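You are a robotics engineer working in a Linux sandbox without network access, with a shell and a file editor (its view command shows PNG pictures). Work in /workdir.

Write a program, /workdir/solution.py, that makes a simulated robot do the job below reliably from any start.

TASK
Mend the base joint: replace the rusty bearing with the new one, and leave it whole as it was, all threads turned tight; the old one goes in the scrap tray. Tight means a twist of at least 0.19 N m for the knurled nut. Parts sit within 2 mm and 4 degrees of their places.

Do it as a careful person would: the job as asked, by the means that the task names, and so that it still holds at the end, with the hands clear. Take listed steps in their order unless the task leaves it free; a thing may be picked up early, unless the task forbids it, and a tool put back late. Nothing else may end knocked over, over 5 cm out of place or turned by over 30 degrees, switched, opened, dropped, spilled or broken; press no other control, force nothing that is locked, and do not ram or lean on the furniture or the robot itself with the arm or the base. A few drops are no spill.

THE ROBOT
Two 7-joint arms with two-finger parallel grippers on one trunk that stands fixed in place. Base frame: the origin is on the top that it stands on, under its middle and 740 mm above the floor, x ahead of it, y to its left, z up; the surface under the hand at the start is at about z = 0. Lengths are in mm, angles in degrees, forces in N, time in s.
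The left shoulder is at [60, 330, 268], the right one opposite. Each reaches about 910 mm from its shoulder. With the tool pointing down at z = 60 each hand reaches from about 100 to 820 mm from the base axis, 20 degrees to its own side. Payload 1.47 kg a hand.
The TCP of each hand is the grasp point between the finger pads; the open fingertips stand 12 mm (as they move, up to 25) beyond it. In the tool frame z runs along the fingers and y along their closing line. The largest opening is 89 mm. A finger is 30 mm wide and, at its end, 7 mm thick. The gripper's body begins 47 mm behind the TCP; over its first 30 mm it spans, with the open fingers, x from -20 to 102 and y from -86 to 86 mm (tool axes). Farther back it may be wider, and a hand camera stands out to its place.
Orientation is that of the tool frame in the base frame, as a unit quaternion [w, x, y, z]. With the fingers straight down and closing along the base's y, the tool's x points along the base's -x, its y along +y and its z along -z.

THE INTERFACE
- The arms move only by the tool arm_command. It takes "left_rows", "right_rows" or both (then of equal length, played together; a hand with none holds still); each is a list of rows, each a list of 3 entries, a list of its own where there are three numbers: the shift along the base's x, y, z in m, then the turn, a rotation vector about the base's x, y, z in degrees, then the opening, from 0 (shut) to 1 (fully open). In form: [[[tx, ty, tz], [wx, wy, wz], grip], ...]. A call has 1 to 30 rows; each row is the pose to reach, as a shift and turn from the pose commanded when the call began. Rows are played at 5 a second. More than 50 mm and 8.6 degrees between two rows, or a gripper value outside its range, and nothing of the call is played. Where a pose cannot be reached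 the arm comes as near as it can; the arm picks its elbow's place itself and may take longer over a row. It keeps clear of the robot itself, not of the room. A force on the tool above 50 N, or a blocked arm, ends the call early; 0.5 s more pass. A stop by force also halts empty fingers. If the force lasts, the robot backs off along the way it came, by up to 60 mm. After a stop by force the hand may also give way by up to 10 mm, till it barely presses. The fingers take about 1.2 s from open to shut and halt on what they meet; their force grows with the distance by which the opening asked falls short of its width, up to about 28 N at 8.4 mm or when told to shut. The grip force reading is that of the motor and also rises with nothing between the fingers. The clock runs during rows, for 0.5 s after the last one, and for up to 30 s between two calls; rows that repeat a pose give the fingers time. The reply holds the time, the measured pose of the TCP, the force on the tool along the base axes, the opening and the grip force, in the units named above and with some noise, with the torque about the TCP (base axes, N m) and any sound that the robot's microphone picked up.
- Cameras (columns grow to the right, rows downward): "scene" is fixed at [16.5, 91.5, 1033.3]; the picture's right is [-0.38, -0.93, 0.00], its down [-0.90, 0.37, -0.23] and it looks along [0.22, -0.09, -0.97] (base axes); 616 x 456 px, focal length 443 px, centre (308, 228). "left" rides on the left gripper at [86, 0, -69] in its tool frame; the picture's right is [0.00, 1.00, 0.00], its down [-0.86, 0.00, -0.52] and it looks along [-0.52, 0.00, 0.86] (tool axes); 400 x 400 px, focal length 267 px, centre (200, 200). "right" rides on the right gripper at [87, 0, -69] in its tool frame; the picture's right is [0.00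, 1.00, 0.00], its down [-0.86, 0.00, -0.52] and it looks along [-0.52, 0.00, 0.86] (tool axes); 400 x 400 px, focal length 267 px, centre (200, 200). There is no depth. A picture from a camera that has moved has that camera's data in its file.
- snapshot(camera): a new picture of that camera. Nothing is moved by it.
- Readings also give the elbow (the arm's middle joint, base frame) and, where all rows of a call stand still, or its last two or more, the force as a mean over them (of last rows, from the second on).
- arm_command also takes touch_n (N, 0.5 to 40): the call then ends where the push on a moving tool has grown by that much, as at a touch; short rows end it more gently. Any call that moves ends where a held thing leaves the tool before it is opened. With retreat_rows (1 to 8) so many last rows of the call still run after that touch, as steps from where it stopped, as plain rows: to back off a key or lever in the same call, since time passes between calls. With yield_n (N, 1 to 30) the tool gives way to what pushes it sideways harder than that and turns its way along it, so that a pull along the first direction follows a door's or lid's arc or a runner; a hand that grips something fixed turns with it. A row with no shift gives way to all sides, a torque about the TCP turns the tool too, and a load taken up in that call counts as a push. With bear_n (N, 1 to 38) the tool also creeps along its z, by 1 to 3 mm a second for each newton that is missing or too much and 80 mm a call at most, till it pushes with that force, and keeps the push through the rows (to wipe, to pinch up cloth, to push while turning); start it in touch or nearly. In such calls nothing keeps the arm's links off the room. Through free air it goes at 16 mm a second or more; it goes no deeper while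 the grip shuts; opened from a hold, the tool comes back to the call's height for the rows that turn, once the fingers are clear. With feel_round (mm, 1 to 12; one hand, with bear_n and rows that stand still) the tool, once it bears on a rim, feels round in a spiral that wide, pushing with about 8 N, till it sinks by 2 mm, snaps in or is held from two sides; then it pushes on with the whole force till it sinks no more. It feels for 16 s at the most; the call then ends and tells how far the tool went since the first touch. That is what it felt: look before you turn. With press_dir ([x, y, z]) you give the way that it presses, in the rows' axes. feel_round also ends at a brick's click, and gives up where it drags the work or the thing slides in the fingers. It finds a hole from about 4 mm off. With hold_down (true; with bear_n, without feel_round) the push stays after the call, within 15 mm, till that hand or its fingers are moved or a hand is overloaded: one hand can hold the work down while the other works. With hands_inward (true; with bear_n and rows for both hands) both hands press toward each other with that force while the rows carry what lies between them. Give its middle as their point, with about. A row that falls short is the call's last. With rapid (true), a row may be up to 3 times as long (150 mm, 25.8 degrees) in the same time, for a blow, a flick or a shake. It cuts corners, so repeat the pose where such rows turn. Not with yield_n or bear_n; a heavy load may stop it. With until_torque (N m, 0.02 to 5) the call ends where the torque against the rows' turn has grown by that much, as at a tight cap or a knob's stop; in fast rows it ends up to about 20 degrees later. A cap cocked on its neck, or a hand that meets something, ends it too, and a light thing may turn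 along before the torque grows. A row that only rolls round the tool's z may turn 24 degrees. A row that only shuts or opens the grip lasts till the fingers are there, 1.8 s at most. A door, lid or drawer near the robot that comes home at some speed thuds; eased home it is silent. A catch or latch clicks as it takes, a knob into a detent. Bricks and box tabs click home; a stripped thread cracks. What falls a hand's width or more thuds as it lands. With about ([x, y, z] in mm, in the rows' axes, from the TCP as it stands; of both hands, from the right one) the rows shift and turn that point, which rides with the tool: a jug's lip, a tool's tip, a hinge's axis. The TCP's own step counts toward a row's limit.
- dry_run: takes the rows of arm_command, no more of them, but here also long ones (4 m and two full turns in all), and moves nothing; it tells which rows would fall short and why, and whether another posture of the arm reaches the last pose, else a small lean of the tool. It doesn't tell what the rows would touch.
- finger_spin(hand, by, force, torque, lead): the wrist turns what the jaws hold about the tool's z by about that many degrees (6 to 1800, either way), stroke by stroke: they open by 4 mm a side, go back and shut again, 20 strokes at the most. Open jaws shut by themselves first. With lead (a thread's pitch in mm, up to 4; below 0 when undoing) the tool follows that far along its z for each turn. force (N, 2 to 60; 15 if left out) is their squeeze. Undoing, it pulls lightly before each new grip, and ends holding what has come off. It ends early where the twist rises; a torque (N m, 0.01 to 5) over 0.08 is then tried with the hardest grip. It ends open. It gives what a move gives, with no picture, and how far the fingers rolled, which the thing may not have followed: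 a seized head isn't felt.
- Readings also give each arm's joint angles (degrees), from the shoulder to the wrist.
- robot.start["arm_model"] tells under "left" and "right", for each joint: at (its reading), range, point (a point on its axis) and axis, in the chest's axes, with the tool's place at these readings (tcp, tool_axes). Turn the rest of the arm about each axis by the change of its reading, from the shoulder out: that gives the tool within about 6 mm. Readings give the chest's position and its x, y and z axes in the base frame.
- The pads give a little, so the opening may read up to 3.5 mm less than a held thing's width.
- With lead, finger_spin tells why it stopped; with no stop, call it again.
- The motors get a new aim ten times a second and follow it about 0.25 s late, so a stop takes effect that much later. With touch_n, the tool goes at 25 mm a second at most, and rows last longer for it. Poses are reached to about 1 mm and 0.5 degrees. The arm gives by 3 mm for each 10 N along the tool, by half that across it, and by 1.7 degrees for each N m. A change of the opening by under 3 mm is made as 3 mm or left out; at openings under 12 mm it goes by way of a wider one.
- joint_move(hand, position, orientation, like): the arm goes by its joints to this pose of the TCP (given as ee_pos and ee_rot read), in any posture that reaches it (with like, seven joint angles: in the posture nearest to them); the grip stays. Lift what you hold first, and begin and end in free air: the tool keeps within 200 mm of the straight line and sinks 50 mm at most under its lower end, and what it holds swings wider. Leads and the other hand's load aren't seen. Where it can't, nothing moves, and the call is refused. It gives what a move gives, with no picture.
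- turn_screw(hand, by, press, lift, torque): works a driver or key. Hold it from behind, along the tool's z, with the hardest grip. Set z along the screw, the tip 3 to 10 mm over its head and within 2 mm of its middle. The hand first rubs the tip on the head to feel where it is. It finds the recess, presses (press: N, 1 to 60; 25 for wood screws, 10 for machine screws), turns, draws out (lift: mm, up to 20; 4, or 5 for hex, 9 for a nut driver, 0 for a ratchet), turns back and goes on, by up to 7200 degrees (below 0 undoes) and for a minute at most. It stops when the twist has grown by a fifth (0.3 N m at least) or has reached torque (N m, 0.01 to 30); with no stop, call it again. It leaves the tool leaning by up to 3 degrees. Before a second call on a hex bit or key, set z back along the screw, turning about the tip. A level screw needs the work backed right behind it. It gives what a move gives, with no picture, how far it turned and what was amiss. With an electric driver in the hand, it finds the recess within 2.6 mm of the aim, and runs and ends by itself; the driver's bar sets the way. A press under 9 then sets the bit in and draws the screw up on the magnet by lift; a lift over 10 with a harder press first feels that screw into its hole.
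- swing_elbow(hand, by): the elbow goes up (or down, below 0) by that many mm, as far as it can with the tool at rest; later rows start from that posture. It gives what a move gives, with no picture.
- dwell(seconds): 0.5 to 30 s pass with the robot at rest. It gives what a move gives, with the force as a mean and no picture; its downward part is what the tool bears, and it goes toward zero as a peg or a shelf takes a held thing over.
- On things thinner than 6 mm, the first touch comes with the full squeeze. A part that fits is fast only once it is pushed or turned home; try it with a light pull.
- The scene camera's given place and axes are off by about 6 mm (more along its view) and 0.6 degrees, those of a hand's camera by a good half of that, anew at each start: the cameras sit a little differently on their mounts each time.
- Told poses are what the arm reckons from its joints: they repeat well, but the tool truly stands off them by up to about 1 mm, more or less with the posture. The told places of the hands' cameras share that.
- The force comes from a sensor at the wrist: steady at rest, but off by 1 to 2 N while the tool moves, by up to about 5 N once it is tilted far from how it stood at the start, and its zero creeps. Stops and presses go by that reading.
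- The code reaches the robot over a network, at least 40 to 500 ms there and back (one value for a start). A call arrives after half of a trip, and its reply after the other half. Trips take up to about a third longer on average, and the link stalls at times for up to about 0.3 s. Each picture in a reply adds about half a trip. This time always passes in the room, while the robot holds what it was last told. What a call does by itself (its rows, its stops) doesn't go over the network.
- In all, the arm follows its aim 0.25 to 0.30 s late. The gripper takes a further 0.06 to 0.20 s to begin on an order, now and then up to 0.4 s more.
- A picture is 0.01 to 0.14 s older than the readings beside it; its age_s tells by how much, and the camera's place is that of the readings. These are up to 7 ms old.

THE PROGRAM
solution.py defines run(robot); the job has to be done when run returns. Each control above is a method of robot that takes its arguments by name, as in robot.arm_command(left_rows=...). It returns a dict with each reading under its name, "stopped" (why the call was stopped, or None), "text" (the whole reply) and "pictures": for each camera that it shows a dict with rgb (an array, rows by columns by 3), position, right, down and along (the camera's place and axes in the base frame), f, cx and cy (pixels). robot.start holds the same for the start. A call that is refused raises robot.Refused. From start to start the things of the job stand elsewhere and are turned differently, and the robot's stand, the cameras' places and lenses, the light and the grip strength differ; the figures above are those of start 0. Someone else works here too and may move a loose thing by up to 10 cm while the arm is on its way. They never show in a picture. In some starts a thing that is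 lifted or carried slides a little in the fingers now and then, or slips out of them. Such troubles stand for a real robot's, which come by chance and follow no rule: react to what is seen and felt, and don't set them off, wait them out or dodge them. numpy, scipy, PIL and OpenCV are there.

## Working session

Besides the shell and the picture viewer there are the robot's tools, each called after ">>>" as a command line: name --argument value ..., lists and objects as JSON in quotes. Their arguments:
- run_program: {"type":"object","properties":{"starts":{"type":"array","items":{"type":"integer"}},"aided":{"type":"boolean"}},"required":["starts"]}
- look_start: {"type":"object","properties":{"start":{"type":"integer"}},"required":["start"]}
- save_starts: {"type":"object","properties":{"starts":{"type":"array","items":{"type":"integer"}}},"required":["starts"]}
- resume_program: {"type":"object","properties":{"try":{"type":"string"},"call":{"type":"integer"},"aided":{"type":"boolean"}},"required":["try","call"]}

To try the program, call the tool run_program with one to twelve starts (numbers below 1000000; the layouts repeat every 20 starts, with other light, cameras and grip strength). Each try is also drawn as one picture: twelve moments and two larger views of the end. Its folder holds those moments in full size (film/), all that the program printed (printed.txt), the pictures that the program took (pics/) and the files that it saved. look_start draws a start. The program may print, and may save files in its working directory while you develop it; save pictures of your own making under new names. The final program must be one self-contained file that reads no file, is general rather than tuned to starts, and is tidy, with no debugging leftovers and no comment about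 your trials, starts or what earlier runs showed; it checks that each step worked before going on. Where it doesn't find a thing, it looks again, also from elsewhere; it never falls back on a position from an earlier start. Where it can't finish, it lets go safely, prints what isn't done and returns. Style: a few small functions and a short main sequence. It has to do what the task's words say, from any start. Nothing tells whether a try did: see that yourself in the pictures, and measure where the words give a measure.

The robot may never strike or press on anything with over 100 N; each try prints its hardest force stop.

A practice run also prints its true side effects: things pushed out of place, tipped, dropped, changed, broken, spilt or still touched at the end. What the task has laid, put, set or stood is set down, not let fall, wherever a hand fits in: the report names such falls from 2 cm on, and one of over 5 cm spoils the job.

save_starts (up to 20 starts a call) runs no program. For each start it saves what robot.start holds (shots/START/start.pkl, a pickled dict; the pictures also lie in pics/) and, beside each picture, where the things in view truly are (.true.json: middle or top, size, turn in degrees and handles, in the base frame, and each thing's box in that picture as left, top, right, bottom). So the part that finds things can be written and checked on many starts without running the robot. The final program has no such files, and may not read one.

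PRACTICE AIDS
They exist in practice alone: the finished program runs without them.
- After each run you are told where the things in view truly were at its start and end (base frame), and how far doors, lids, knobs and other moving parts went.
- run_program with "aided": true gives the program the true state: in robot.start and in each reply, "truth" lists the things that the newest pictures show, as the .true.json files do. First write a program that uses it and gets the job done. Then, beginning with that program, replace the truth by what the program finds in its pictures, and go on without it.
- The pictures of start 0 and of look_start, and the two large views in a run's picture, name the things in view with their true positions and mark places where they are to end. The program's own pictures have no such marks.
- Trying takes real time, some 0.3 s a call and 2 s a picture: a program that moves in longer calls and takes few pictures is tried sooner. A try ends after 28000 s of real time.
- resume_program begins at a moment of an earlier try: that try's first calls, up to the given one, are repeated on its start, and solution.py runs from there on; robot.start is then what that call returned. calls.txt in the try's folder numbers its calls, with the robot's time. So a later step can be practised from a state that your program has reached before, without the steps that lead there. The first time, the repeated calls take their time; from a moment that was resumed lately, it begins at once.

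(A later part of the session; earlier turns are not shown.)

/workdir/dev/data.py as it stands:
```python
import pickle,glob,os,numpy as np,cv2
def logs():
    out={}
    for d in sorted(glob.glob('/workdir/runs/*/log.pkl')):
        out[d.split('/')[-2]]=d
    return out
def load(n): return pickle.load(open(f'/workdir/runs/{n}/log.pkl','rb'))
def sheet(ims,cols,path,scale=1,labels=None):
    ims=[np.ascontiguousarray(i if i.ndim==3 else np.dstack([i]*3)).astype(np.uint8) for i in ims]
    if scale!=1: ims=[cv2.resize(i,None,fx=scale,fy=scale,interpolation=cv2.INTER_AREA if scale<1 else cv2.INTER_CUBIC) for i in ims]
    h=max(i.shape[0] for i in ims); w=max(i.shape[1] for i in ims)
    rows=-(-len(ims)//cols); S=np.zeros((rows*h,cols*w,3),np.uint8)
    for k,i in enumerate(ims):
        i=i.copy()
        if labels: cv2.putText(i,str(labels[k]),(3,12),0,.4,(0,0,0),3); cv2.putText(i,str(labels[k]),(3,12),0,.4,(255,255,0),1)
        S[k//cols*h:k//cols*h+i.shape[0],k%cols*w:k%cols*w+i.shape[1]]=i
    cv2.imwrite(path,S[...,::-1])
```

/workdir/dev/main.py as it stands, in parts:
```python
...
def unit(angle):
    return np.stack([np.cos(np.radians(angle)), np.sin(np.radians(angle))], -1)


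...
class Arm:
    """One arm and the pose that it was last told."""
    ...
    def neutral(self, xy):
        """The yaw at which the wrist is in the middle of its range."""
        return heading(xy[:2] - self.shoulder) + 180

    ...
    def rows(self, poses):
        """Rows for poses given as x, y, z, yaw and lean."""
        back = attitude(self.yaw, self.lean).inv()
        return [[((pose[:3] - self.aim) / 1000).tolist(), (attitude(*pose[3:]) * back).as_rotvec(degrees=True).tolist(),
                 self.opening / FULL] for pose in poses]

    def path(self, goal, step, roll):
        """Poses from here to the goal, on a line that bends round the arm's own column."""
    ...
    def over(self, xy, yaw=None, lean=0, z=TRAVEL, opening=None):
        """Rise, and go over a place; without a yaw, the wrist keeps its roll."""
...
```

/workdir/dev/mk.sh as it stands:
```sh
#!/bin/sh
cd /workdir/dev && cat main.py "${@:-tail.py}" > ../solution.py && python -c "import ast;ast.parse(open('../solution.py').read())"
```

```bash
cd /workdir/runs; grep -v "screw_down" 018_start2/out.txt | cut -c1-190 | head -150
```

```text
survey [] t=0
search ['joint', 'find_joint', array([345, 180])] t=0
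   look#0 look_round/search/survey: at [344.9 180.3 300.2]
   look#1 look_round/search/survey: at [345.  180.2 300.2]
   look#2 look_round/search/survey: at [345.1 180.4 300.3]
   look#3 look_round/search/survey: at [344.5 179.8 299.9]
   look#4 look_round/survey: at [345.  190.5 299.4]
   look#5 look_round/survey: at [344.6 190.5 300.4]
   look#6 look_round/survey: at [345.2 189.9 300.1]
   look#7 look_round/survey: at [345.2 189.8 174.9]
   look#8 look_round/survey: at [344.7 190.2 174.9]
   look#9 look_round/survey: at [345.6 190.3 175.3]
   look#10 look_round/survey: at [346.9 191.6 299.8]
   look#11 look_round/survey: at [346.8 191.8 299.6]
   look#12 look_round/survey: at [346.9 191.8 299.7]
   look#13 look_round/survey: at [346.4 191.5 175. ]
   look#14 look_round/survey: at [346.4 191.6 175. ]
   look#15 look_round/survey: at [346.6 191.1 175. ]
   [('left', array([ 0.1, -3.3, -3.8, -0.3,  0.1,  0.1]), array([345.7, 190.7])), ('right', array([-2.6, -1.8, -5.6,  0.3,  0.3,  0.1]), array([346.8, 191.4]))] 44.887410999839595 (array([18
move ['dust cap', array([345.7, 190.7]), 'park'] t=63.3
   look#16 take_off:dust cap at [346.3 190.5 184.9] [347.0, 191.0, 132.0] yaw -135.0 tilt 0
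   go 73 l take_off 6 -> True pos [345.8 190.8 150.4] d [-0.2  0.2] yaw -19 F [ 0.3  0.1 -0.1] T 0.00 open 34.6 
   go 74 l grip/take_off  -> True pos [346.2 191.3 150.6] d [0.2 0.7] yaw -19 F [ 2.3  2.1 -0.1] T 0.02 open 18.7 
   go 76 l lift/take_off 15 -> True pos [345.5 190.6 185.8] d [-0.5 -0. ] yaw -19 F [-0.1  0.3  0.1] T 0.00 open 18.7 heard: pop
set_down ['dust cap', array([335, 345,   0])] t=76.5
   go 84 l set_down/park 3 -> False pos [335.2 344.6  26.4] d [ 0.2 -0.4] yaw -40 F [0.  0.4 0.9] T 0.00 open 18.7 
   look#17 set_down/park:dust cap at [335.2 344.5 130.4] [336.0, 344.0, 8.0] yaw -127.0 tilt 0
move ['knurled nut', array([345.7, 190.7]), 'park'] t=86.9
   look#18 take_off:knurled nut at [345.2 191.6 184.5] [347.0, 191.0, 117.0] yaw -135.0 tilt 0
   go 94 l take_off 6 -> True pos [345.2 191.8 136.1] d [-0.3  0.6] yaw -19 F [0.4 0.6 0.3] T 0.00 open 50.8 
   go 96 l grip/take_off  -> True pos [345.4 192.  136.3] d [-0.1  0.8] yaw -19 F [0.1 0.7 0.5] T 0.01 open 36.0 
   go 97 l release/unscrew/take_off  -> True pos [345.4 192.  136.3] d [-0.1  0.8] yaw -19 F [0.4 0.6 0. ] T 0.00 open 49.0 
   go 99 l unscrew/take_off  -> True pos [345.8 192.1 136.7] d [0.3 0.9] yaw -120 F [0.3 0.5 0. ] T 0.00 open 49.0 
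   go 101 l grip/unscrew/take_off  -> True pos [346.5 191.  136.9] d [ 1.  -0.2] yaw -120 F [ 1.6 -2.2 -0.2] T -0.01 open 35.3 
   go 104 l unscrew/take_off  -> True pos [346.6 190.7 138.1] d [ 1.1 -0.5] yaw 120 F [ 3.2 -1.9 -0.5] T -0.03 open 35.3 
   go 105 l unscrew/take_off 7 -> False pos [346.7 190.7 138.1] d [ 1.2 -0.5] yaw 120 F [ 1.1  0.5 -0.1] T -0.04 open 35.3 
   go 106 l unscrew/take_off  -> True pos [346.6 190.7 138.1] d [ 1.1 -0.5] yaw 120 F [ 3.3 -2.  -1. ] T -0.02 open 35.3 
   go 108 l release/unscrew/take_off  -> True pos [346.7 190.7 138.1] d [ 1.2 -0.5] yaw 120 F [ 0.1  0.5 -0.3] T 0.00 open 48.2 
   go 111 l unscrew/take_off  -> True pos [345.6 191.4 137.6] d [0.1 0.2] yaw -120 F [ 0.2  0.5 -0.1] T 0.00 open 48.2 
   go 113 l grip/unscrew/take_off  -> True pos [346.1 190.6 137.6] d [ 0.6 -0.6] yaw -120 F [ 1.6 -2.2  0. ] T -0.01 open 35.3 
   go 116 l unscrew/take_off  -> True pos [346.5 191.4 138.5] d [1.  0.2] yaw 120 F [ 5.1 -0.3 -2. ] T -0.03 open 35.3 
   go 118 l unscrew/take_off 7 -> False pos [346.5 191.4 138.5] d [1.  0.2] yaw 120 F [ 1.   0.1 -0.3] T -0.01 open 35.3 
   go 119 l unscrew/take_off  -> True pos [346.5 191.4 138.5] d [1.  0.2] yaw 120 F [ 3.7  0.1 -0.2] T -0.02 open 35.3 
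   go 120 l release/unscrew/take_off  -> True pos [345.8 191.5 138.7] d [0.3 0.3] yaw 120 F [ 0.2  0.3 -0.1] T -0.01 open 48.2 
   go 123 l unscrew/take_off  -> True pos [345.5 191.3 139. ] d [0.  0.1] yaw -120 F [ 0.2  0.3 -0.4] T 0.00 open 48.2 
   go 125 l grip/unscrew/take_off  -> True pos [346.1 190.8 139.4] d [ 0.6 -0.4] yaw -120 F [ 1.4 -1.8 -0.3] T -0.02 open 35.3 
   go 128 l unscrew/take_off  -> True pos [346.7 191.3 140.5] d [1.2 0.1] yaw 120 F [ 3.  -0.2 -0.7] T -0.03 open 35.3 
   go 129 l unscrew/take_off 7 -> False pos [346.6 191.3 140.5] d [1.1 0.1] yaw 120 F [ 0.9  0.1 -0.4] T 0.00 open 35.3 
   go 130 l unscrew/take_off  -> True pos [346.6 191.4 140.5] d [1.1 0.2] yaw 120 F [ 3.3  0.4 -0.5] T 0.02 open 35.3 
   go 132 l release/unscrew/take_off  -> True pos [345.4 191.4 139.6] d [-0.1  0.2] yaw 120 F [ 0.3  0.3 -0.2] T 0.00 open 47.9 
   go 135 l unscrew/take_off  -> True pos [345.3 191.5 139.9] d [-0.2  0.3] yaw -120 F [ 0.2  0.1 -0.1] T 0.00 open 48.2 
   go 136 l grip/unscrew/take_off  -> True pos [346.1 190.8 140. ] d [ 0.6 -0.4] yaw -120 F [ 1.7 -2.  -0.3] T -0.01 open 35.3 
   go 140 l unscrew/take_off  -> True pos [346.6 191.3 141.3] d [1.1 0.1] yaw 120 F [ 3.3  0.5 -0.3] T -0.04 open 34.9 
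   go 141 l unscrew/take_off 7 -> False pos [346.7 191.3 141.3] d [1.2 0.1] yaw 120 F [ 1.1 -0.2 -0.1] T 0.03 open 34.9 
   go 142 l unscrew/take_off  -> True pos [346.6 191.3 141.3] d [1.1 0.1] yaw 120 F [ 5.   0.  -0.1] T 0.04 open 34.9 
   go 144 l release/unscrew/take_off  -> True pos [345.7 191.5 141.2] d [0.2 0.3] yaw 120 F [ 0.2  0.2 -0.4] T -0.01 open 47.9 
   go 147 l unscrew/take_off  -> True pos [345.4 191.6 140.5] d [-0.1  0.4] yaw -120 F [ 0.1  0.1 -0.1] T 0.00 open 47.9 
   go 148 l grip/unscrew/take_off  -> True pos [346.3 190.9 141. ] d [ 0.8 -0.3] yaw -120 F [ 1.5 -2.2 -0.1] T -0.02 open 34.9 
   go 152 l unscrew/take_off  -> True pos [346.5 191.3 141.9] d [1.  0.1] yaw 120 F [ 3.6 -1.  -1. ] T -0.03 open 34.9 
   go 153 l unscrew/take_off 7 -> False pos [346.5 191.3 141.9] d [1.  0.1] yaw 120 F [ 0.5 -0.2 -0.1] T -0.02 open 34.9 
   go 154 l unscrew/take_off  -> True pos [346.5 191.3 141.9] d [1.  0.1] yaw 120 F [3.3 0.1 0. ] T -0.02 open 34.9 
   go 156 l release/unscrew/take_off  -> True pos [345.5 191.4 141.9] d [0.  0.2] yaw 120 F [ 0.2 -0.1 -0.2] T 0.00 open 47.9 
   go 159 l unscrew/take_off  -> True pos [345.5 191.7 141.6] d [0.  0.5] yaw -120 F [0.1 0.1 0.4] T 0.00 open 47.9 
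   go 160 l grip/unscrew/take_off  -> True pos [346.  190.5 142.1] d [ 0.5 -0.7] yaw -120 F [ 0.8 -4.1  0.2] T 0.00 open 34.9 
   go 163 l unscrew/take_off  -> True pos [346.3 191.5 142.9] d [0.8 0.3] yaw 120 F [ 4.6 -0.9 -1.9] T -0.04 open 34.9 
   go 165 l unscrew/take_off 7 -> False pos [346.3 191.5 142.9] d [0.8 0.3] yaw 120 F [0.4 0.  0.1] T 0.00 open 34.9 
   go 166 l unscrew/take_off  -> True pos [346.3 191.5 142.9] d [0.8 0.3] yaw 120 F [ 4.  -0.2  0.1] T 0.02 open 34.9 
   go 167 l release/unscrew/take_off  -> True pos [345.4 191.8 143.1] d [-0.1  0.6] yaw 120 F [-0.1  0.  -0.1] T -0.01 open 47.9 
   go 170 l unscrew/take_off  -> True pos [345.2 191.8 143.1] d [-0.3  0.6] yaw -120 F [ 0.3  0.1 -0.2] T 0.00 open 47.9 
   go 172 l grip/unscrew/take_off  -> True pos [346.  190.7 143.6] d [ 0.5 -0.5] yaw -120 F [ 1.3 -2.2 -0.1] T -0.02 open 34.9 
   go 175 l unscrew/take_off  -> True pos [346.6 191.3 144.6] d [1.1 0.1] yaw 120 F [ 4.6 -0.7 -0.4] T -0.03 open 34.9 
   go 176 l unscrew/take_off 7 -> False pos [346.6 191.3 144.6] d [1.1 0.1] yaw 120 F [ 1.  -0.2 -0.3] T 0.04 open 34.9 
   go 178 l unscrew/take_off  -> True pos [346.6 191.3 144.6] d [1.1 0.1] yaw 120 F [2.9 0.6 1.1] T 0.02 open 34.9 
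   go 179 l release/unscrew/take_off  -> True pos [345.6 191.4 143.5] d [0.1 0.2] yaw 120 F [0.3 0.1 0. ] T 0.00 open 47.9 
   go 182 l unscrew/take_off  -> True pos [345.5 191.5 143.6] d [0.  0.3] yaw -120 F [ 0.   0.  -0.1] T 0.00 open 47.9 
   go 184 l grip/unscrew/take_off  -> True pos [346.1 190.7 143.9] d [ 0.6 -0.5] yaw -120 F [ 0.6 -4.2 -0.1] T 0.00 open 34.9 
   go 187 l unscrew/take_off  -> True pos [346.5 191.4 144.9] d [1.  0.2] yaw 120 F [ 4.5 -1.2 -2. ] T -0.04 open 34.9 
   go 188 l unscrew/take_off 7 -> False pos [346.6 191.4 144.9] d [1.1 0.2] yaw 120 F [ 0.7 -0.4  0. ] T 0.01 open 34.9 
   go 189 l unscrew/take_off  -> True pos [346.5 191.4 144.9] d [1.  0.2] yaw 120 F [ 3.5 -0.4  0.1] T 0.02 open 34.9 
   go 191 l release/unscrew/take_off  -> True pos [345.4 191.3 144.9] d [-0.1  0.1] yaw 120 F [ 0.2  0.2 -0.1] T 0.00 open 47.9 
   go 194 l unscrew/take_off  -> True pos [345.4 191.7 144.5] d [-0.1  0.5] yaw -120 F [0.2 0.  0.2] T 0.00 open 47.9 
   go 196 l grip/unscrew/take_off  -> True pos [346.2 190.8 144.7] d [ 0.7 -0.4] yaw -120 F [ 2.9 -3.7 -0.2] T 0.02 open 34.9 
   go 199 l unscrew/take_off  -> True pos [346.  191.2 146.7] d [0.5 0. ] yaw 120 F [ 2.1 -0.3 -0.8] T 0.00 open 34.9 
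   go 201 l unscrew/take_off 7 -> True pos [346.2 191.8 152.3] d [0.7 0.6] yaw 120 F [ 1.8 -1.4 -1.2] T 0.00 open 34.9 
   go 204 l lift/take_off 15 -> True pos [345.3 191.2 184.8] d [-0.2  0. ] yaw 120 F [ 0.2  0.3 -0.5] T 0.01 open 34.9 
set_down ['knurled nut', array([470, 310,   0])] t=203.5
   go 211 l set_down/park 3 -> False pos [470.6 310.3  25.6] d [0.6 0.3] yaw 100 F [0.2 0.2 0.7] T 0.00 open 34.9 
   look#19 set_down/park:knurled nut at [470.4 310.  129.9] [470.0, 310.0, 6.0] yaw -128.0 tilt 0
move ['turntable plate', array([345.7, 190.7]), 'park'] t=213.8
   look#20 take_off:turntable plate at [345.1 190.7 184.7] [347.0, 191.0, 103.0] yaw -135.0 tilt 0
   go 224 l take_off 6 -> True pos [345.5 190.9 125.4] d [0.1 0.2] yaw -19 F [-0.1  0.  -0.1] T 0.00 open 64.8 
   go 226 l grip/take_off  -> True pos [345.6 191.  125.5] d [0.2 0.3] yaw -19 F [0.  0.2 0.3] T 0.00 open 50.0 
   go 230 l lift/take_off 15 -> True pos [345.3 190.6 184.7] d [-0.1 -0.1] yaw -19 F [ 0.1  0.2 -1.6] T -0.01 open 50.0 
set_down ['turntable plate', array([415, 385,   0])] t=230.0
   go 238 l set_down/park 3 -> False pos [416.1 385.4  30.7] d [1.1 0.4] yaw -50 F [-0.2  0.3 -1.6] T 0.01 open 50.0 
   look#21 set_down/park:turntable plate at [415.5 384.4 130.5] [417.0, 385.0, 8.0] yaw -131.0 tilt 0
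move ['toothed pulley', array([345.7, 190.7]), 'park'] t=241.2
   look#22 take_off:toothed pulley at [345.5 190.3 184.6] [347.0, 191.0, 88.0] yaw -135.0 tilt 0
   go 249 l take_off 6 -> True pos [346.  191.1 110.3] d [0.4 0.6] yaw -19 F [-0.1  0.2 -0.1] T 0.00 open 64.4 
   go 251 l grip/take_off  -> True pos [346.  191.2 110.5] d [0.4 0.7] yaw -19 F [-0.3  0.   0.1] T 0.00 open 47.9 
   go 255 l lift/take_off 15 -> True pos [345.4 191.4 185.1] d [-0.2  0.9] yaw -19 F [ 0.   0.  -1.2] T 0.01 open 47.9 
set_down ['toothed pulley', array([305, 430,   0])] t=255.2
   go 262 l set_down/park 3 -> False pos [305.3 431.   34.3] d [0.3 1. ] yaw -70 F [-0.2  0.1  0. ] T -0.01 open 47.9 
   look#23 set_down/park:toothed pulley at [305.  430.5 129.9] [306.0, 430.0, 12.0] yaw -138.0 tilt 0
move ['brass spacer', array([345.7, 190.7]), 'park'] t=265.1
   look#24 take_off:brass spacer at [345.6 191.4 185.3] [346.0, 191.0, 71.0] yaw -135.0 tilt 0
   go 275 l take_off 6 -> True pos [345.7 191.5  92.5] d [0.  0.4] yaw -19 F [-0.4  0.1 -0.1] T 0.01 open 45.4 
   go 276 l grip/take_off  -> True pos [345.6 191.6  92.6] d [-0.1  0.5] yaw -19 F [-0.6  0.   0.1] T 0.01 open 28.8 
   go 282 l lift/take_off 15 -> True pos [345.6 190.6 185. ] d [-0.1 -0.5] yaw -19 F [-0.1  0.1 -0.8] T 0.00 open 28.8 
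set_down ['brass spacer', array([550, 330,   0])] t=281.8
   go 290 l set_down/park 3 -> the left arm did not get there: stopped in row 2 (left hand): the held thing left the tool; the commanded pose is now the measured one pos [550.7 329.6  35. ] 
Trying again: the left arm did not get there: stopped in row 2 (left hand): the held thing left the tool; the commanded pose is now the measured one.
clear_hand [] t=289.7
find ['brass spacer'] t=292.7
   look#25 find/pick_up:brass spacer at [550.8 329.5 185.5] [557.0, 329.0, 5.0] yaw -137.0 tilt 0
   found [556.6 328.8   0. ]
   go 303 l pick_up 6 -> True pos [557.  328.5  81.3] d [ 0.4 -0.3] yaw 0 F [ 0.1  0.3 -0.3] T 0.01 open 46.8 
   look#26 pick_up:brass spacer at [557.  328.5  81.3] [557.0, 329.0, 5.0] yaw -137.0 tilt 0
   go 307 l pick_up 5 -> True pos [557.  329.9  26.3] d [0.2 0.6] yaw -0 F [-0.1  0.4 -0.1] T 0.00 open 46.8 
   go 309 l grip/pick_up  -> True pos [556.9 329.8  26.5] d [0.1 0.5] yaw -0 F [-0.1  0.3  0.2] T 0.01 open 28.1 
   go 316 l lift/pick_up 15 -> True pos [556.8 329.  185.5] d [ 0.  -0.3] yaw -0 F [-0.3  0.1 -1.1] T 0.00 open 28.1 
set_down ['brass spacer', array([550, 330,   0])] t=316.3
   go 322 l set_down/park 3 -> False pos [549.6 330.4  26. ] d [-0.4  0.4] yaw 0 F [-0.2  0.1  0.5] T 0.00 open 28.1 
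   look#27 set_down/park:brass spacer at [549.3 329.9 129.8] [550.0, 330.0, 5.0] yaw -136.0 tilt 0
move ['rusty bearing', array([187.5,  47.1]), 'scrap'] t=325.0
   look#28 take_off:rusty bearing at [346.1 190.9 185.4] [347.0, 191.0, 59.0] yaw -135.0 tilt 0
   go 334 l take_off 6 -> True pos [345.9 190.8  84.5] d [-0. -0.] yaw -19 F [-0.4  0.5 -0.3] T 0.02 open 63.4 
   go 336 l grip/take_off  -> True pos [345.9 190.8  84.8] d [-0. -0.] yaw -19 F [-0.3  0.5 -0.2] T 0.00 open 46.8 
   go 341 l lift/take_off 15 -> True pos [346.4 191.1 185. ] d [0.5 0.3] yaw -19 F [-0.3  0.2 -1.5] T 0.00 open 46.8 
   look#29 scrap:rusty bearing at [201.8  14.8 184.8] [202.0, 14.0, 159.0] yaw -156.0 tilt 0
set_down ['rusty bearing', array([189.5,  52. ,   4. ])] t=343.6
   go 350 l set_down/scrap 3 -> False pos [190.4  51.8  36.5] d [ 0.9 -0.2] yaw 0 F [-0.1  0.3 -0.2] T -0.01 open 46.8 
   look#30 set_down/scrap:rusty bearing at [189.5  52.  129.9] [190.0, 51.0, 11.0] yaw -155.0 tilt 0
move ['new bearing', array([345.7, 190.7]), 'fit'] t=352.9
find ['new bearing'] t=352.9
   look#31 find/pick_up:new bearing at [551.8 243.5 185.9] [552.0, 243.0, 7.0] yaw -97.0 tilt 0
   found [550.9 242.8   0. ]
   go 366 l pick_up 6 -> True pos [550.9 242.7  79.6] d [ 0.  -0.1] yaw 0 F [-0.5  0.1 -0.4] T 0.00 open 64.8 
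   look#32 pick_up:new bearing at [550.9 242.7  79.6] [552.0, 243.0, 7.0] yaw -97.0 tilt 0
   go 371 l pick_up 5 -> True pos [550.6 243.4  24.6] d [-0.1  0.1] yaw -0 F [-0.3  0.3 -0.3] T 0.00 open 64.8 
   go 373 l grip/pick_up  -> True pos [550.7 243.3  24.9] d [ 0. -0.] yaw -0 F [-0.1  0.3 -0.2] T 0.00 open 46.8 
   go 381 l lift/pick_up 15 -> True pos [550.5 244.2 184.7] d [-0.2  0.9] yaw -0 F [-0.2  0.2 -1.8] T 0.01 open 46.8 
   look#33 fit:new bearing at [345.8 190.9 184.3] [347.0, 190.0, 166.0] yaw -132.0 tilt 0
   go 388 l thread_on/fit 7 -> False pos [346.6 190.8 131.5] d [0.9 0.1] yaw -19 F [-0.3  0.3 -1.5] T 0.00 open 46.8 
   go 392 l thread_on/fit 7 -> False pos [346.  191.5 123.2] d [0.3 0.8] yaw -19 F [-0.3  0.1 -1.8] T 0.01 open 46.8 
   go 397 l thread_on/fit 7 -> True pos [346.3 191.5  84.6] d [-0.1  0.8] yaw -19 F [-3.3  2.8 -0.1] T 0.00 open 46.8 
   look#34 check_seat/fit:new bearing at [346.6 191.  185. ] [346.0, 191.0, 59.0] yaw -134.0 tilt 0
move ['brass spacer', array([345.7, 190.7]), 'fit'] t=401.0
find ['brass spacer'] t=401.0
   look#35 find/pick_up:brass spacer at [549.6 330.1 184.8] [550.0, 330.0, 5.0] yaw -136.0 tilt 0
```

View /workdir/runs/018_start2/film.png

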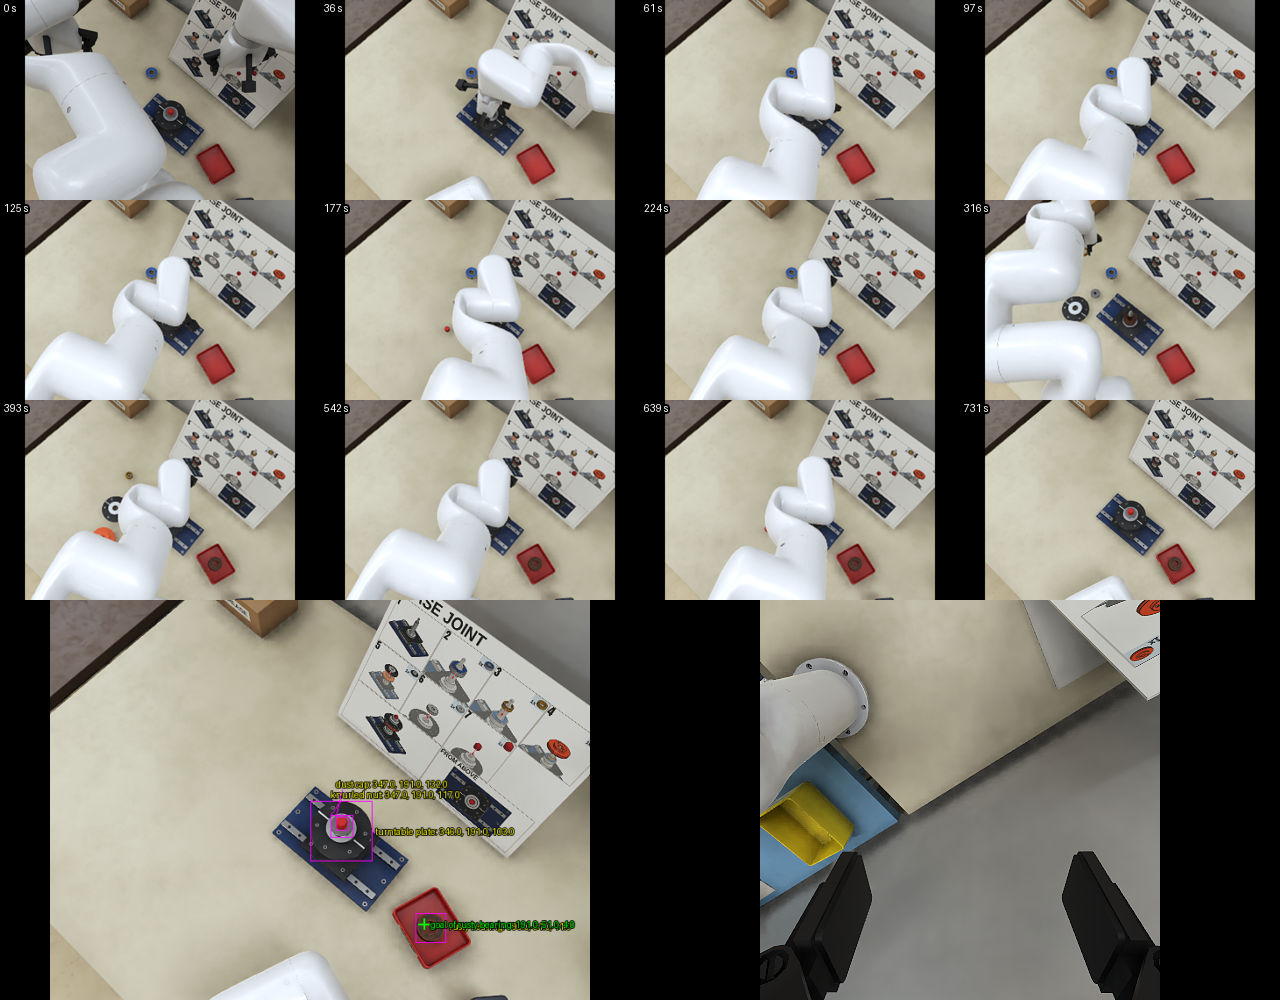

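```bash
cd /workdir/runs; grep -B3 -A6 "left the tool.* pos" 018_start2/out.txt | cut -c1-330 | sed 's/the left arm did not get there: //; s/; the commanded pose is now the measured one//' | tail -12; echo; sed -n '/move \[.knurled nut.*fit/,$p' 018_start1/out.txt | sed 's/the left arm did not get there: //; s/; the commanded pose is now the measured one//'| cut -c1-200 | head -60
```

```text
--
   look#36 pick_up:brass spacer at [548.9 330.1  81.2] [550.0, 330.0, 5.0] yaw -136.0 tilt 0
   go 416 l pick_up 5 -> True pos [550.1 330.7  26.3] d [0.5 0.4] yaw 0 F [-0.2  0.6 -0.9] T 0.00 open 46.8 
   go 417 l grip/pick_up  -> True pos [549.7 330.2  25.8] d [ 0.1 -0.1] yaw 0 F [-0.4  0.3 -0.6] T 0.00 open 28.1 
   go 421 l lift/pick_up 15 -> stopped in row 2 (left hand): the held thing left the tool pos [549.4 330.8  74.8] d [-0.2  0. ] yaw -0 F [-0.4  0.4 -0.5] T 0.00 open 0.0 
Trying again: stopped in row 2 (left hand): the held thing left the tool.
clear_hand [] t=420.9
find ['brass spacer'] t=423.6
   look#37 find/pick_up:brass spacer at [549.3 330.5 184.8] [548.0, 324.0, 5.0] yaw -124.0 tilt 0
   found [547.  324.1   0. ]
   go 433 l pick_up 6 -> True pos [547.1 324.1  80.5] d [ 0.1 -0. ] yaw 0 F [-0.4 -0.1 -0.5] T 0.01 open 46.8 
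   look#38 pick_up:brass spacer at [547.1 324.1  80.5] [548.0, 324.0, 5.0] yaw -124.0 tilt 0

move ['knurled nut', array([346.2, 120.8]), 'fit'] t=442.3
find ['knurled nut'] t=442.3
   look#49 find/pick_up:knurled nut at [469.7 239.5 184.7] [470.0, 240.0, 6.0] yaw 104.0 tilt 0
   found [469.8 241.3   0. ]
   go 452 l pick_up 6 -> True pos [470.  242.2  80.9] d [0.2 0.9] yaw 0 F [ 0.2 -0.4  0.3] T -0.02 open 53.6 
   look#50 pick_up:knurled nut at [470.  242.2  80.9] [470.0, 240.0, 6.0] yaw 104.0 tilt 0
   go 456 l pick_up 5 -> True pos [470.1 240.9  25.4] d [-0.1  0. ] yaw 0 F [0.3 0.  0. ] T -0.01 open 53.6 
   go 458 l grip/pick_up  -> True pos [470.4 241.1  25.6] d [0.2 0.2] yaw 0 F [ 0.4 -0.6  0.6] T -0.01 open 35.6 
   go 465 l lift/pick_up 15 -> True pos [470.2 241.1 185.4] d [-0.   0.2] yaw 0 F [ 0.3 -0.4 -0.4] T -0.02 open 35.6 
   look#51 fit:knurled nut at [345.9 120.9 184.9] [346.0, 120.0, 166.0] yaw 71.0 tilt 0
Trying again: the knurled nut has shifted in the fingers.
clear_hand [] t=466.5
set_down ['knurled nut', array([470, 240,   0])] t=466.5
   go 474 l set_down/park/clear_hand 3 -> False pos [469.9 239.5  25.2] d [-0.1 -0.5] yaw -30 F [ 0.3 -0.1  0.8] T -0.02 open 35.6 
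   look#52 set_down/park/clear_hand:knurled nut at [470.1 240.1 130.2] [470.0, 239.0, 6.0] yaw 74.0 tilt 0
find ['knurled nut'] t=479.2
   look#53 find/pick_up:knurled nut at [469.6 239.9 185. ] [470.0, 239.0, 6.0] yaw 74.0 tilt 0
   found [470.  240.4   0. ]
   go 487 l pick_up 6 -> True pos [470.1 240.1  80.8] d [ 0.1 -0.3] yaw 0 F [ 0.3 -0.5  0.2] T -0.01 open 53.6 
   look#54 pick_up:knurled nut at [470.1 240.1  80.8] [470.0, 239.0, 6.0] yaw 74.0 tilt 0
   go 491 l pick_up 5 -> True pos [469.5 239.4  26.1] d [0.1 0.1] yaw 0 F [ 0.3 -0.6  0.3] T -0.01 open 53.6 
   go 493 l grip/pick_up  -> True pos [469.5 239.5  26.2] d [0.1 0.2] yaw 0 F [ 0.2 -0.4  0.7] T -0.01 open 35.6 
   go 500 l lift/pick_up 15 -> True pos [469.4 239.4 185.2] d [-0.   0.1] yaw 0 F [ 0.4 -0.6 -0.3] T -0.02 open 35.6 
   go 502 l over/fit  -> stopped in row 5 (left hand): the held thing left the tool pos [364.8 138.8 185.4] d [0. 0.] yaw -8 F [ 0.5 -0.3  0.2] T -0.02 open 0.0 
Trying again: stopped in row 5 (left hand): the held thing left the tool.
clear_hand [] t=502.4
   look#55 take_off:knurled nut at [346.5 121.1 184.8] [581.0, 250.0, 6.0] yaw -143.0 tilt 180
   go 508 l take_off 6 -> True pos [346.3 121.3 136.4] d [-0.   0.3] yaw -9 F [ 0.2 -0.5  0.2] T -0.02 open 52.0 
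   go 510 l grip/take_off  -> True pos [346.  120.8 136.5] d [-0.3 -0.2] yaw -9 F [-1.  -2.2  0.4] T -0.02 open 9.5 
find ['knurled nut'] t=511.7
   look#56 find/pick_up:knurled nut at [364.9 139.3 185.1] [581.0, 250.0, 6.0] yaw -143.0 tilt 180
search ['knurled nut', '<lambda>', array([364.8, 138.8,   0. ])] t=514.2
   look#57 look_round/search/find:knurled nut at [365.  138.8 300.2] [581.0, 250.0, 6.0] yaw -143.0 tilt 180
   look#58 look_round/search/find:knurled nut at [365.1 139.1 300.4] [581.0, 250.0, 6.0] yaw -143.0 tilt 180
   look#59 look_round/search/find:knurled nut at [364.7 139.1 300. ] [581.0, 250.0, 6.0] yaw -143.0 tilt 180
   look#60 look_round/search/find:knurled nut at [364.5 138.6 300. ] [581.0, 250.0, 6.0] yaw -143.0 tilt 180
   found [579.4 248.6   0. ]
   go 536 l pick_up 6 -> True pos [578.6 248.4  80.1] d [-0.8 -0.2] yaw 0 F [ 0.3 -0.3  0.5] T -0.01 open 53.3 
   look#61 pick_up:knurled nut at [578.6 248.4  80.1] [581.0, 250.0, 6.0] yaw -143.0 tilt 180
   go 540 l pick_up 5 -> True pos [581.9 250.2  25.8] d [0.5 0.3] yaw -0 F [ 0.3 -0.6  0.3] T -0.01 open 53.3 
   go 541 l grip/pick_up  -> True pos [581.9 250.2  25.9] d [0.5 0.3] yaw -0 F [ 0.2 -0.7  0.5] T -0.01 open 34.7 
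   go 548 l lift/pick_up 15 -> True pos [581.5 249.7 185.1] d [ 0.1 -0.2] yaw -0 F [ 0.4 -0.5 -0.3] T -0.02 open 34.7 
   look#62 fit:knurled nut at [346.  120.4 185.1] [346.0, 121.0, 166.0] yaw -180.0 tilt 180
Trying again: the knurled nut has shifted in the fingers.
clear_hand [] t=550.4
set_down ['knurled nut', array([470, 240,   0])] t=550.4
   go 558 l set_down/park/clear_hand 3 -> False pos [471.4 240.1  25.5] d [1.4 0.1] yaw -30 F [ 0.4 -0.5  0.8] T -0.01 open 34.7 
   look#63 set_down/park/clear_hand:knurled nut at [470.4 240.1 130.4] [470.0, 241.0, 6.0] yaw -177.0 tilt 180
find ['knurled nut'] t=563.1
   look#64 find/pick_up:knurled nut at [470.5 241.2 185. ] [470.0, 241.0, 6.0] yaw -177.0 tilt 180
   found [470. 241.   0.]
   go 571 l pick_up 6 -> True pos [469.9 241.1  80.8] d [-0.1  0.1] yaw 0 F [ 0.3 -0.5  0.4] T -0.02 open 54.0 
   look#65 pick_up:knurled nut at [469.9 241.1  80.8] [470.0, 241.0, 6.0] yaw -177.0 tilt 180
   go 575 l pick_up 5 -> True pos [469.9 240.4  25.5] d [-0.1 -0.6] yaw 0 F [ 0.4 -0.6  0.5] T -0.02 open 54.0 
   go 577 l grip/pick_up  -> True pos [469.6 240.6  25.6] d [-0.4 -0.4] yaw 0 F [ 0.  -0.4  0.8] T -0.02 open 34.7 
   go 584 l lift/pick_up 15 -> True pos [470.1 240.6 185.2] d [ 0.1 -0.4] yaw 0 F [ 0.3 -0.5 -0.4] T -0.01 open 34.7 
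   look#66 fit:knurled nut at [346.3 121.2 184.6] [347.0, 121.0, 161.0] yaw 150.0 tilt 180
Trying again: the knurled nut has shifted in the fingers.
clear_hand [] t=585.4
set_down ['knurled nut', array([470, 240,   0])] t=585.4
```

```bash
cd /workdir/runs; grep -v "unscrew" 018_start4/out.txt | cut -c1-200 | sed -n '18,60p'; tail -22 018_start4/out.txt | cut -c1-160
```

```text
   look#15 look_round/survey: at [210.4  81.5 175.3]
   [('left', array([ 1. ,  1.5, -2.5,  0. ,  0.1,  0.1]), array([209.2,  80.6])), ('right', array([-1. , -3.9, -5.2, -0.1,  0.1, -0. ]), array([210.2,  81.3]))] 89.9450233326557 (array([ 272.2, -212.4
move ['dust cap', array([209.2,  80.6]), 'park'] t=62.1
   look#16 take_off:dust cap at [208.7  80.6 184.3] [210.0, 80.0, 132.0] yaw -90.0 tilt 0
   go 71 l take_off 6 -> True pos [208.8  80.5 150.5] d [-0.1 -0.1] yaw 59 F [ 0.2  0.2 -0.1] T 0.00 open 34.8 
   go 72 l grip/take_off  -> True pos [209.   80.1 150.5] d [ 0.1 -0.5] yaw 59 F [ 0.  -2.3 -0.2] T 0.00 open 18.8 
   go 75 l lift/take_off 15 -> True pos [208.9  80.7 185. ] d [-0.   0.1] yaw 59 F [ 0.1  0.3 -0.3] T 0.00 open 18.8 heard: pop
set_down ['dust cap', array([210, -80,   0])] t=74.7
   go 81 l set_down/park 3 -> False pos [210.2 -80.6  26.5] d [ 0.2 -0.6] yaw 70 F [0.3 0.1 0.4] T 0.00 open 18.8 
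   look#17 set_down/park:dust cap at [210.  -79.7 130.1] [211.0, -81.0, 8.0] yaw -90.0 tilt 0
move ['knurled nut', array([209.2,  80.6]), 'park'] t=84.0
   look#18 take_off:knurled nut at [208.6  80.2 184.8] [210.0, 80.0, 117.0] yaw -90.0 tilt 0
   go 91 l take_off 6 -> True pos [209.   80.5 135.9] d [0.1 0.1] yaw 59 F [ 0.2  0.2 -0.2] T 0.00 open 50.8 
   go 92 l grip/take_off  -> True pos [209.1  80.3 136.1] d [ 0.2 -0.1] yaw 59 F [-0.1 -0.8  0.2] T -0.01 open 36.0 
   go 214 l lift/take_off 15 -> True pos [209.   80.6 184.6] d [0.1 0.2] yaw 120 F [ 0.1  0.1 -0.8] T -0.01 open 34.8 
set_down ['knurled nut', array([135, -85,   0])] t=213.5
   go 220 l set_down/park 3 -> False pos [135.4 -85.3  25.9] d [ 0.4 -0.3] yaw 120 F [ 0.3 -0.1  0.5] T 0.00 open 34.8 
   look#19 set_down/park:knurled nut at [135.6 -85.2 130.2] [135.0, -86.0, 6.0] yaw 116.0 tilt 0
move ['turntable plate', array([209.2,  80.6]), 'park'] t=223.2
   look#20 take_off:turntable plate at [208.5  81.4 184.8] [210.0, 80.0, 103.0] yaw -90.0 tilt 0
   go 230 l take_off 6 -> True pos [209.1  80.7 125.6] d [ 0.3 -0.3] yaw 59 F [ 0.3  0.2 -0.1] T 0.00 open 65.2 
   go 232 l grip/take_off  -> True pos [209.1  80.6 125.5] d [ 0.3 -0.4] yaw 59 F [0.2 0.  0.2] T 0.00 open 50.0 
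   go 236 l lift/take_off 15 -> True pos [209.1  80.8 185.2] d [ 0.3 -0.2] yaw 59 F [ 0.2  0.1 -1.9] T 0.00 open 50.0 
set_down ['turntable plate', array([315, 250,   0])] t=235.5
   go 242 l set_down/park 3 -> False pos [315.  249.4  30.4] d [ 0.  -0.6] yaw 50 F [ 0.2  0.  -1.6] T 0.00 open 50.0 
   look#21 set_down/park:turntable plate at [315.6 249.3 130.1] [316.0, 250.0, 8.0] yaw -57.0 tilt 0
move ['toothed pulley', array([209.2,  80.6]), 'park'] t=245.1
   look#22 take_off:toothed pulley at [209.   80.  184.7] [210.0, 80.0, 88.0] yaw -90.0 tilt 0
   go 253 l take_off 6 -> True pos [209.4  80.6 110.8] d [0.3 0.3] yaw 59 F [ 0.2  0.3 -0.2] T 0.00 open 64.4 
   go 255 l grip/take_off  -> True pos [209.3  80.8 110.8] d [0.2 0.5] yaw 59 F [0.1 0.2 0. ] T 0.00 open 48.0 
   go 259 l lift/take_off 15 -> True pos [209.6  81.  185.5] d [0.5 0.7] yaw 59 F [ 0.1  0.1 -1. ] T -0.01 open 48.0 
set_down ['toothed pulley', array([ 130, -175,    0])] t=258.9
   dry no [ 130.  -175.    34.5] 80 0.0
   dry no [ 130.  -175.    34.5] 90 0.0
   dry no [ 130.  -175.    34.5] 70 0.0
   dry no [ 130.  -175.    34.5] 100 0.0
   dry no [ 130.  -175.    34.5] 60 0.0
   dry no [ 130.  -175.    34.5] 110 0.0
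   dry no [ 130.  -175.    34.5] 50 0.0
   dry no [ 130.  -175.    34.5] 120 0.0
   dry no [ 130.  -175.    34.5] 40 0.0
   dry no [ 130.  -175.    34.5] 30 0.0
   dry no [ 130.  -175.    34.5] 20 0.0
  File "solution.py", line 861, in run
    try: _run(robot)
         ~~~~^^^^^^^
  File "solution.py", line 813, in run
    job.clear_hand()
    ~~~~~~~~~~~~~~^^
  File "solution.py", line 855, in w
    r = f(self, *a)
  File "solution.py", line 773, in clear_hand
    self.park(part)
    ~~~~~~~~~^^^^^^
  File "solution.py", line 655, in park
    self.set_down(part, self.bench.free_spot(self.arm, part, self.bench.joint if near is None else near))
    ~~~~~~~~~~~~~^^^^^^^^^^^^^^^^^^^^^^^^^^^^^^^^^^^^^^^^^^^^^^^^^^^^^^^^^^^^^^^^^^^^^^^^^^^^^^^^^^^^^^^^
  File "solution.py", line 855, in w
    r = f(self, *a)
  File "solution.py", line 641, in set_down
    self.approach(part, foot, arm.yaw, (arm.lean,))
    ~~~~~~~~~~~~~^^^^^^^^^^^^^^^^^^^^^^^^^^^^^^^^^^
  File "solution.py", line 563, in approach
    raise Setback(f"the {arm.hand} hand cannot reach the place of the {part.name}")
<run_path>.Setback: the left hand cannot reach the place of the toothed pulley
```

```bash
cd /workdir/runs; sed -n '/move \[.turntable.*park/,$p' 018_start14/out.txt | sed 's/the left arm did not get there: //; s/; the commanded pose is now the measured one//'| cut -c1-200 | grep -v look_round | awk 'NR<28 || NR>62' | head -70
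```

```text
move ['turntable plate', array([360.6,  29.4]), 'park'] t=204.0
   look#20 take_off:turntable plate at [360.3  28.7 184.9] [360.0, 30.0, 103.0] yaw -90.0 tilt 0
   go 212 l take_off 6 -> True pos [360.3  29.3 125.4] d [-0.1  0.2] yaw 45 F [-0.1 -0.1  0. ] T 0.00 open 64.8 
   go 214 l grip/take_off  -> True pos [360.2  29.5 125.3] d [-0.2  0.4] yaw 45 F [-0.1 -0.1  0. ] T 0.00 open 50.0 
   go 217 l lift/take_off 15 -> True pos [360.9  29.4 185.1] d [0.5 0.3] yaw 45 F [-0.1 -0.3 -2.1] T 0.00 open 50.0 
set_down ['turntable plate', array([ 385, -155,    0])] t=217.0
   go 220 l over/approach/set_down  -> stopped in row 6 (left hand): the held thing left the tool pos [ 385.4 -153.2  185.1] d [0. 0.] yaw 70 F [-0.1 -0.2 -0.1] T -0.01 open 0.0 
Trying again: stopped in row 6 (left hand): the held thing left the tool.
clear_hand [] t=220.1
find ['turntable plate'] t=222.4
   look#21 find/pick_up:turntable plate at [ 384.8 -153.   184.1] [418.0, -112.0, 17.0] yaw -128.0 tilt 12
   found [ 419.4 -116.8    0. ]
   dry no [ 419.4 -116.8   30.3] -30 0
   dry no [ 419.4 -116.8   30.3] -40 0
   dry no [ 419.4 -116.8   30.3] -50 0
   go 252 l pick_up 6 -> True pos [ 419.1 -117.1   85.1] d [-0.3 -0.3] yaw 120 F [-0.3  0.   0. ] T 0.01 open 66.4 
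   look#22 pick_up:turntable plate at [ 419.1 -117.1   85.1] [418.0, -112.0, 17.0] yaw -128.0 tilt 12
   go 256 l pick_up 5 -> False pos [ 415.4 -119.9   39.9] d [-0.5 -0.8] yaw 120 F [-0.4 -0.3  1. ] T 0.01 open 66.7 
Trying again: the fingers missed the turntable plate.
clear_hand [] t=256.1
find ['turntable plate'] t=259.0
   look#23 find/pick_up:turntable plate at [ 416.1 -119.   185.2] [418.0, -113.0, 17.0] yaw -128.0 tilt 11
   found [ 418.7 -118.9    0. ]
   dry no [ 418.7 -118.9   30.3] -30 0
   dry no [ 418.7 -118.9   30.3] -40 0
   dry no [ 418.7 -118.9   30.3] -50 0
   dry no [ 418.7 -118.9   30.3] -60 0
   dry no [ 420.4 -123.2   30.3] -60 0
   go 415 l pick_up 6 -> True pos [ 420.5 -124.3   85.1] d [ 0.1 -1.1] yaw 120 F [ 0.  -0.2 -0.3] T -0.01 open 66.7 
   look#30 pick_up:turntable plate at [ 420.5 -124.3   85.1] [420.0, -118.0, 17.0] yaw -128.0 tilt 11
   go 419 l pick_up 5 -> False pos [ 418.3 -125.1   38.9] d [-0.  -0.9] yaw 120 F [-0.1 -2.   2.1] T 0.04 open 66.7 
Trying again: the fingers missed the turntable plate.
clear_hand [] t=419.1
find ['turntable plate'] t=422.0
   look#31 find/pick_up:turntable plate at [ 417.8 -123.4  184.8] [420.0, -119.0, 17.0] yaw -128.0 tilt 11
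   found [ 421.4 -124.2    0. ]
   dry no [ 421.4 -124.2   30.3] -30 0
   dry no [ 421.4 -124.2   30.3] -50 0
   dry no [ 421.4 -124.2   30.3] -40 0
   dry no [ 421.4 -124.2   30.3] -60 0
   go 452 l pick_up 6 -> True pos [ 420.7 -124.3   84.3] d [-0.7 -0.1] yaw 120 F [ 0.1 -0.2 -0.2] T 0.00 open 66.7 
   look#32 pick_up:turntable plate at [ 420.7 -124.3   84.3] [420.0, -119.0, 17.0] yaw -128.0 tilt 11
   go 456 l pick_up 5 -> False pos [ 419.9 -125.3   37.5] d [ 0.6 -0.1] yaw 120 F [ 0.  -0.2 -0.3] T -0.01 open 66.7 
Trying again: the fingers missed the turntable plate.
clear_hand [] t=456.0
find ['turntable plate'] t=458.9
   look#33 find/pick_up:turntable plate at [ 418.8 -124.8  184.8] [421.0, -120.0, 12.0] yaw -128.0 tilt 5
   found [ 420.9 -123.7    0. ]
   dry no [ 420.9 -123.7   30.3] -30 0
   dry no [ 420.9 -123.7   30.3] -40 0
   dry no [ 420.9 -123.7   30.3] -50 0
   dry no [ 420.9 -123.7   30.3] -60 0
   go 493 l pick_up 6 -> True pos [ 421.5 -123.4   86. ] d [0.6 0.3] yaw 120 F [-0.3 -0.1 -0.1] T 0.00 open 66.7 
   look#34 pick_up:turntable plate at [ 421.5 -123.4   86. ] [421.0, -120.0, 12.0] yaw -128.0 tilt 5
   go 497 l pick_up 5 -> True pos [ 421.4 -123.6   32.1] d [ 0.7 -0.2] yaw 120 F [-0.3  0.2  2.7] T -0.01 open 67.2 
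   go 498 l grip/pick_up  -> True pos [ 422.1 -125.1   35.5] d [ 1.4 -1.7] yaw 120 F [ 0.2 -0.6  7.8] T 0.02 open 48.3 
   go 505 l lift/pick_up 15 -> True pos [ 421.1 -123.4  185.4] d [0.4 0. ] yaw 120 F [-0.2 -0.3 -1.7] T 0.00 open 48.3 
set_down ['turntable plate', array([ 385, -155,    0])] t=505.3
   go 511 l set_down/park 3 -> False pos [ 385.9 -154.4   31. ] d [0.9 0.6] yaw 110 F [-0.3 -0.3 -1.6] T 0.00 open 48.3 
   look#35 set_down/park:turntable plate at [ 385.3 -154.7  129.4] [387.0, -153.0, 8.0] yaw -141.0 tilt 0
move ['toothed pulley', array([360.6,  29.4]), 'park'] t=514.0
   look#36 take_off:toothed pulley at [360.8  29.2 185.2] [360.0, 30.0, 88.0] yaw -90.0 tilt 0
   go 522 l take_off 6 -> True pos [360.6  28.7 110.8] d [-0.1 -0.6] yaw 45 F [-0.2 -0.1 -0.1] T 0.01 open 62.1 
   go 524 l grip/take_off  -> True pos [360.8  29.6 110.7] d [0.1 0.3] yaw 45 F [-1.8  2.   0.6] T 0.00 open 48.1 
   go 528 l lift/take_off 15 -> True pos [360.6  29.3 185.1] d [-0.1 -0. ] yaw 45 F [-0.3 -0.2 -1.1] T 0.00 open 48.1 
set_down ['toothed pulley', array([190, -50,   0])] t=527.6
   go 534 l set_down/park 3 -> False pos [190.1 -50.3  34.3] d [ 0.1 -0.3] yaw 70 F [ 0.  -0.2  0. ] T -0.01 open 48.1 
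   look#37 set_down/park:toothed pulley at [189.6 -49.8 129.8] [190.0, -50.0, 12.0] yaw -91.0 tilt 0
move ['brass spacer', array([360.6,  29.4]), 'park'] t=536.9
   look#38 take_off:brass spacer at [359.8  29.6 184.3] [360.0, 30.0, 71.0] yaw -90.0 tilt 0
```

```bash
cd /workdir/dev && python - <<'E'
import pickle,numpy as np
np.set_printoptions(precision=2,suppress=True)
s=pickle.load(open('../shots/0/start.pkl','rb'))
m=s['arm_model']['left']
for k,v in m.items(): print(k,np.array(v).tolist())
from data import *
L=load('018_start14')
for l in L[-1:]+[L[22]]:
    for t in l['truth']:
        if 'rusty' in t['name'] or 'plate' in t['name']: print(t)
E
cat > t_reach.py <<'E'


def run(robot):
    arm = Arm(robot, "left")
    for span in (300, 400, 500, 600):
        p = arm.shoulder + span * unit(-35)
        arm.over(p, arm.neutral(p), z=300)
        for lean in (-28, 45, 55, 65, 72):
            out = ""
            for roll in range(-150, 151, 30):
                yaw = arm.neutral(p) + roll
                a = arm.path(np.r_[p, 150, yaw, 0], 150, 45)
                poses = np.vstack([a, np.r_[p, 150, yaw, lean / 2], np.r_[p, 150, yaw, lean], np.r_[p, 22, yaw, lean]])
                t = robot.dry_run(left_rows=arm.rows(poses))["text"]
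                out += " ok " if "every row" in t else " -- "
                if roll == 0 and lean == 65: txt = t
            print(span, lean, out)
        print(txt[:400])
E
./mk.sh t_reach.py
```

```text
at [51.45, -32.89, -29.02, 128.52, -15.47, 81.37, -151.1]
range [[-175.0, 175.0], [-116.0, 118.0], [-175.0, 175.0], [-3.0, 181.0], [-175.0, 175.0], [-95.0, 178.0], [-175.0, 175.0]]
point [[60.0, 330.0, 0.0], [60.0, 330.0, 0.0], [-39.2, 454.4, 246.1], [4.8, 440.1, 271.0], [321.1, 289.3, 293.0], [321.1, 289.3, 293.0], [387.6, 252.7, 195.9]]
axis [[0.0, 0.0, -1.0], [0.782, 0.6232, 0.0], [0.3384, -0.4247, -0.8397], [0.43, 0.8636, -0.2634], [-0.8656, 0.4772, 0.1514], [0.4828, 0.8757, 0.0002], [0.0011, -0.0009, 1.0]]
slides [False, False, False, False, False, False, False]
tcp [387.4, 252.9, 46.1]
tool_axes [[-1.0, -0.0005, 0.0011], [-0.0005, 1.0, 0.0009], [-0.0011, 0.0009, -1.0]]
{'name': 'turntable plate', 'centre': [387.0, -153.0, 8.0], 'size': [100.0, 100.0, 15.0], 'yaw': -141.0, 'tilt': 0, 'foot_top_z': [0.0, 15.0]}
{'name': 'turntable plate', 'centre': [418.0, -112.0, 17.0], 'size': [100.0, 100.0, 15.0], 'yaw': -128.0, 'tilt': 12, 'foot_top_z': [-4.0, 39.0]}
```

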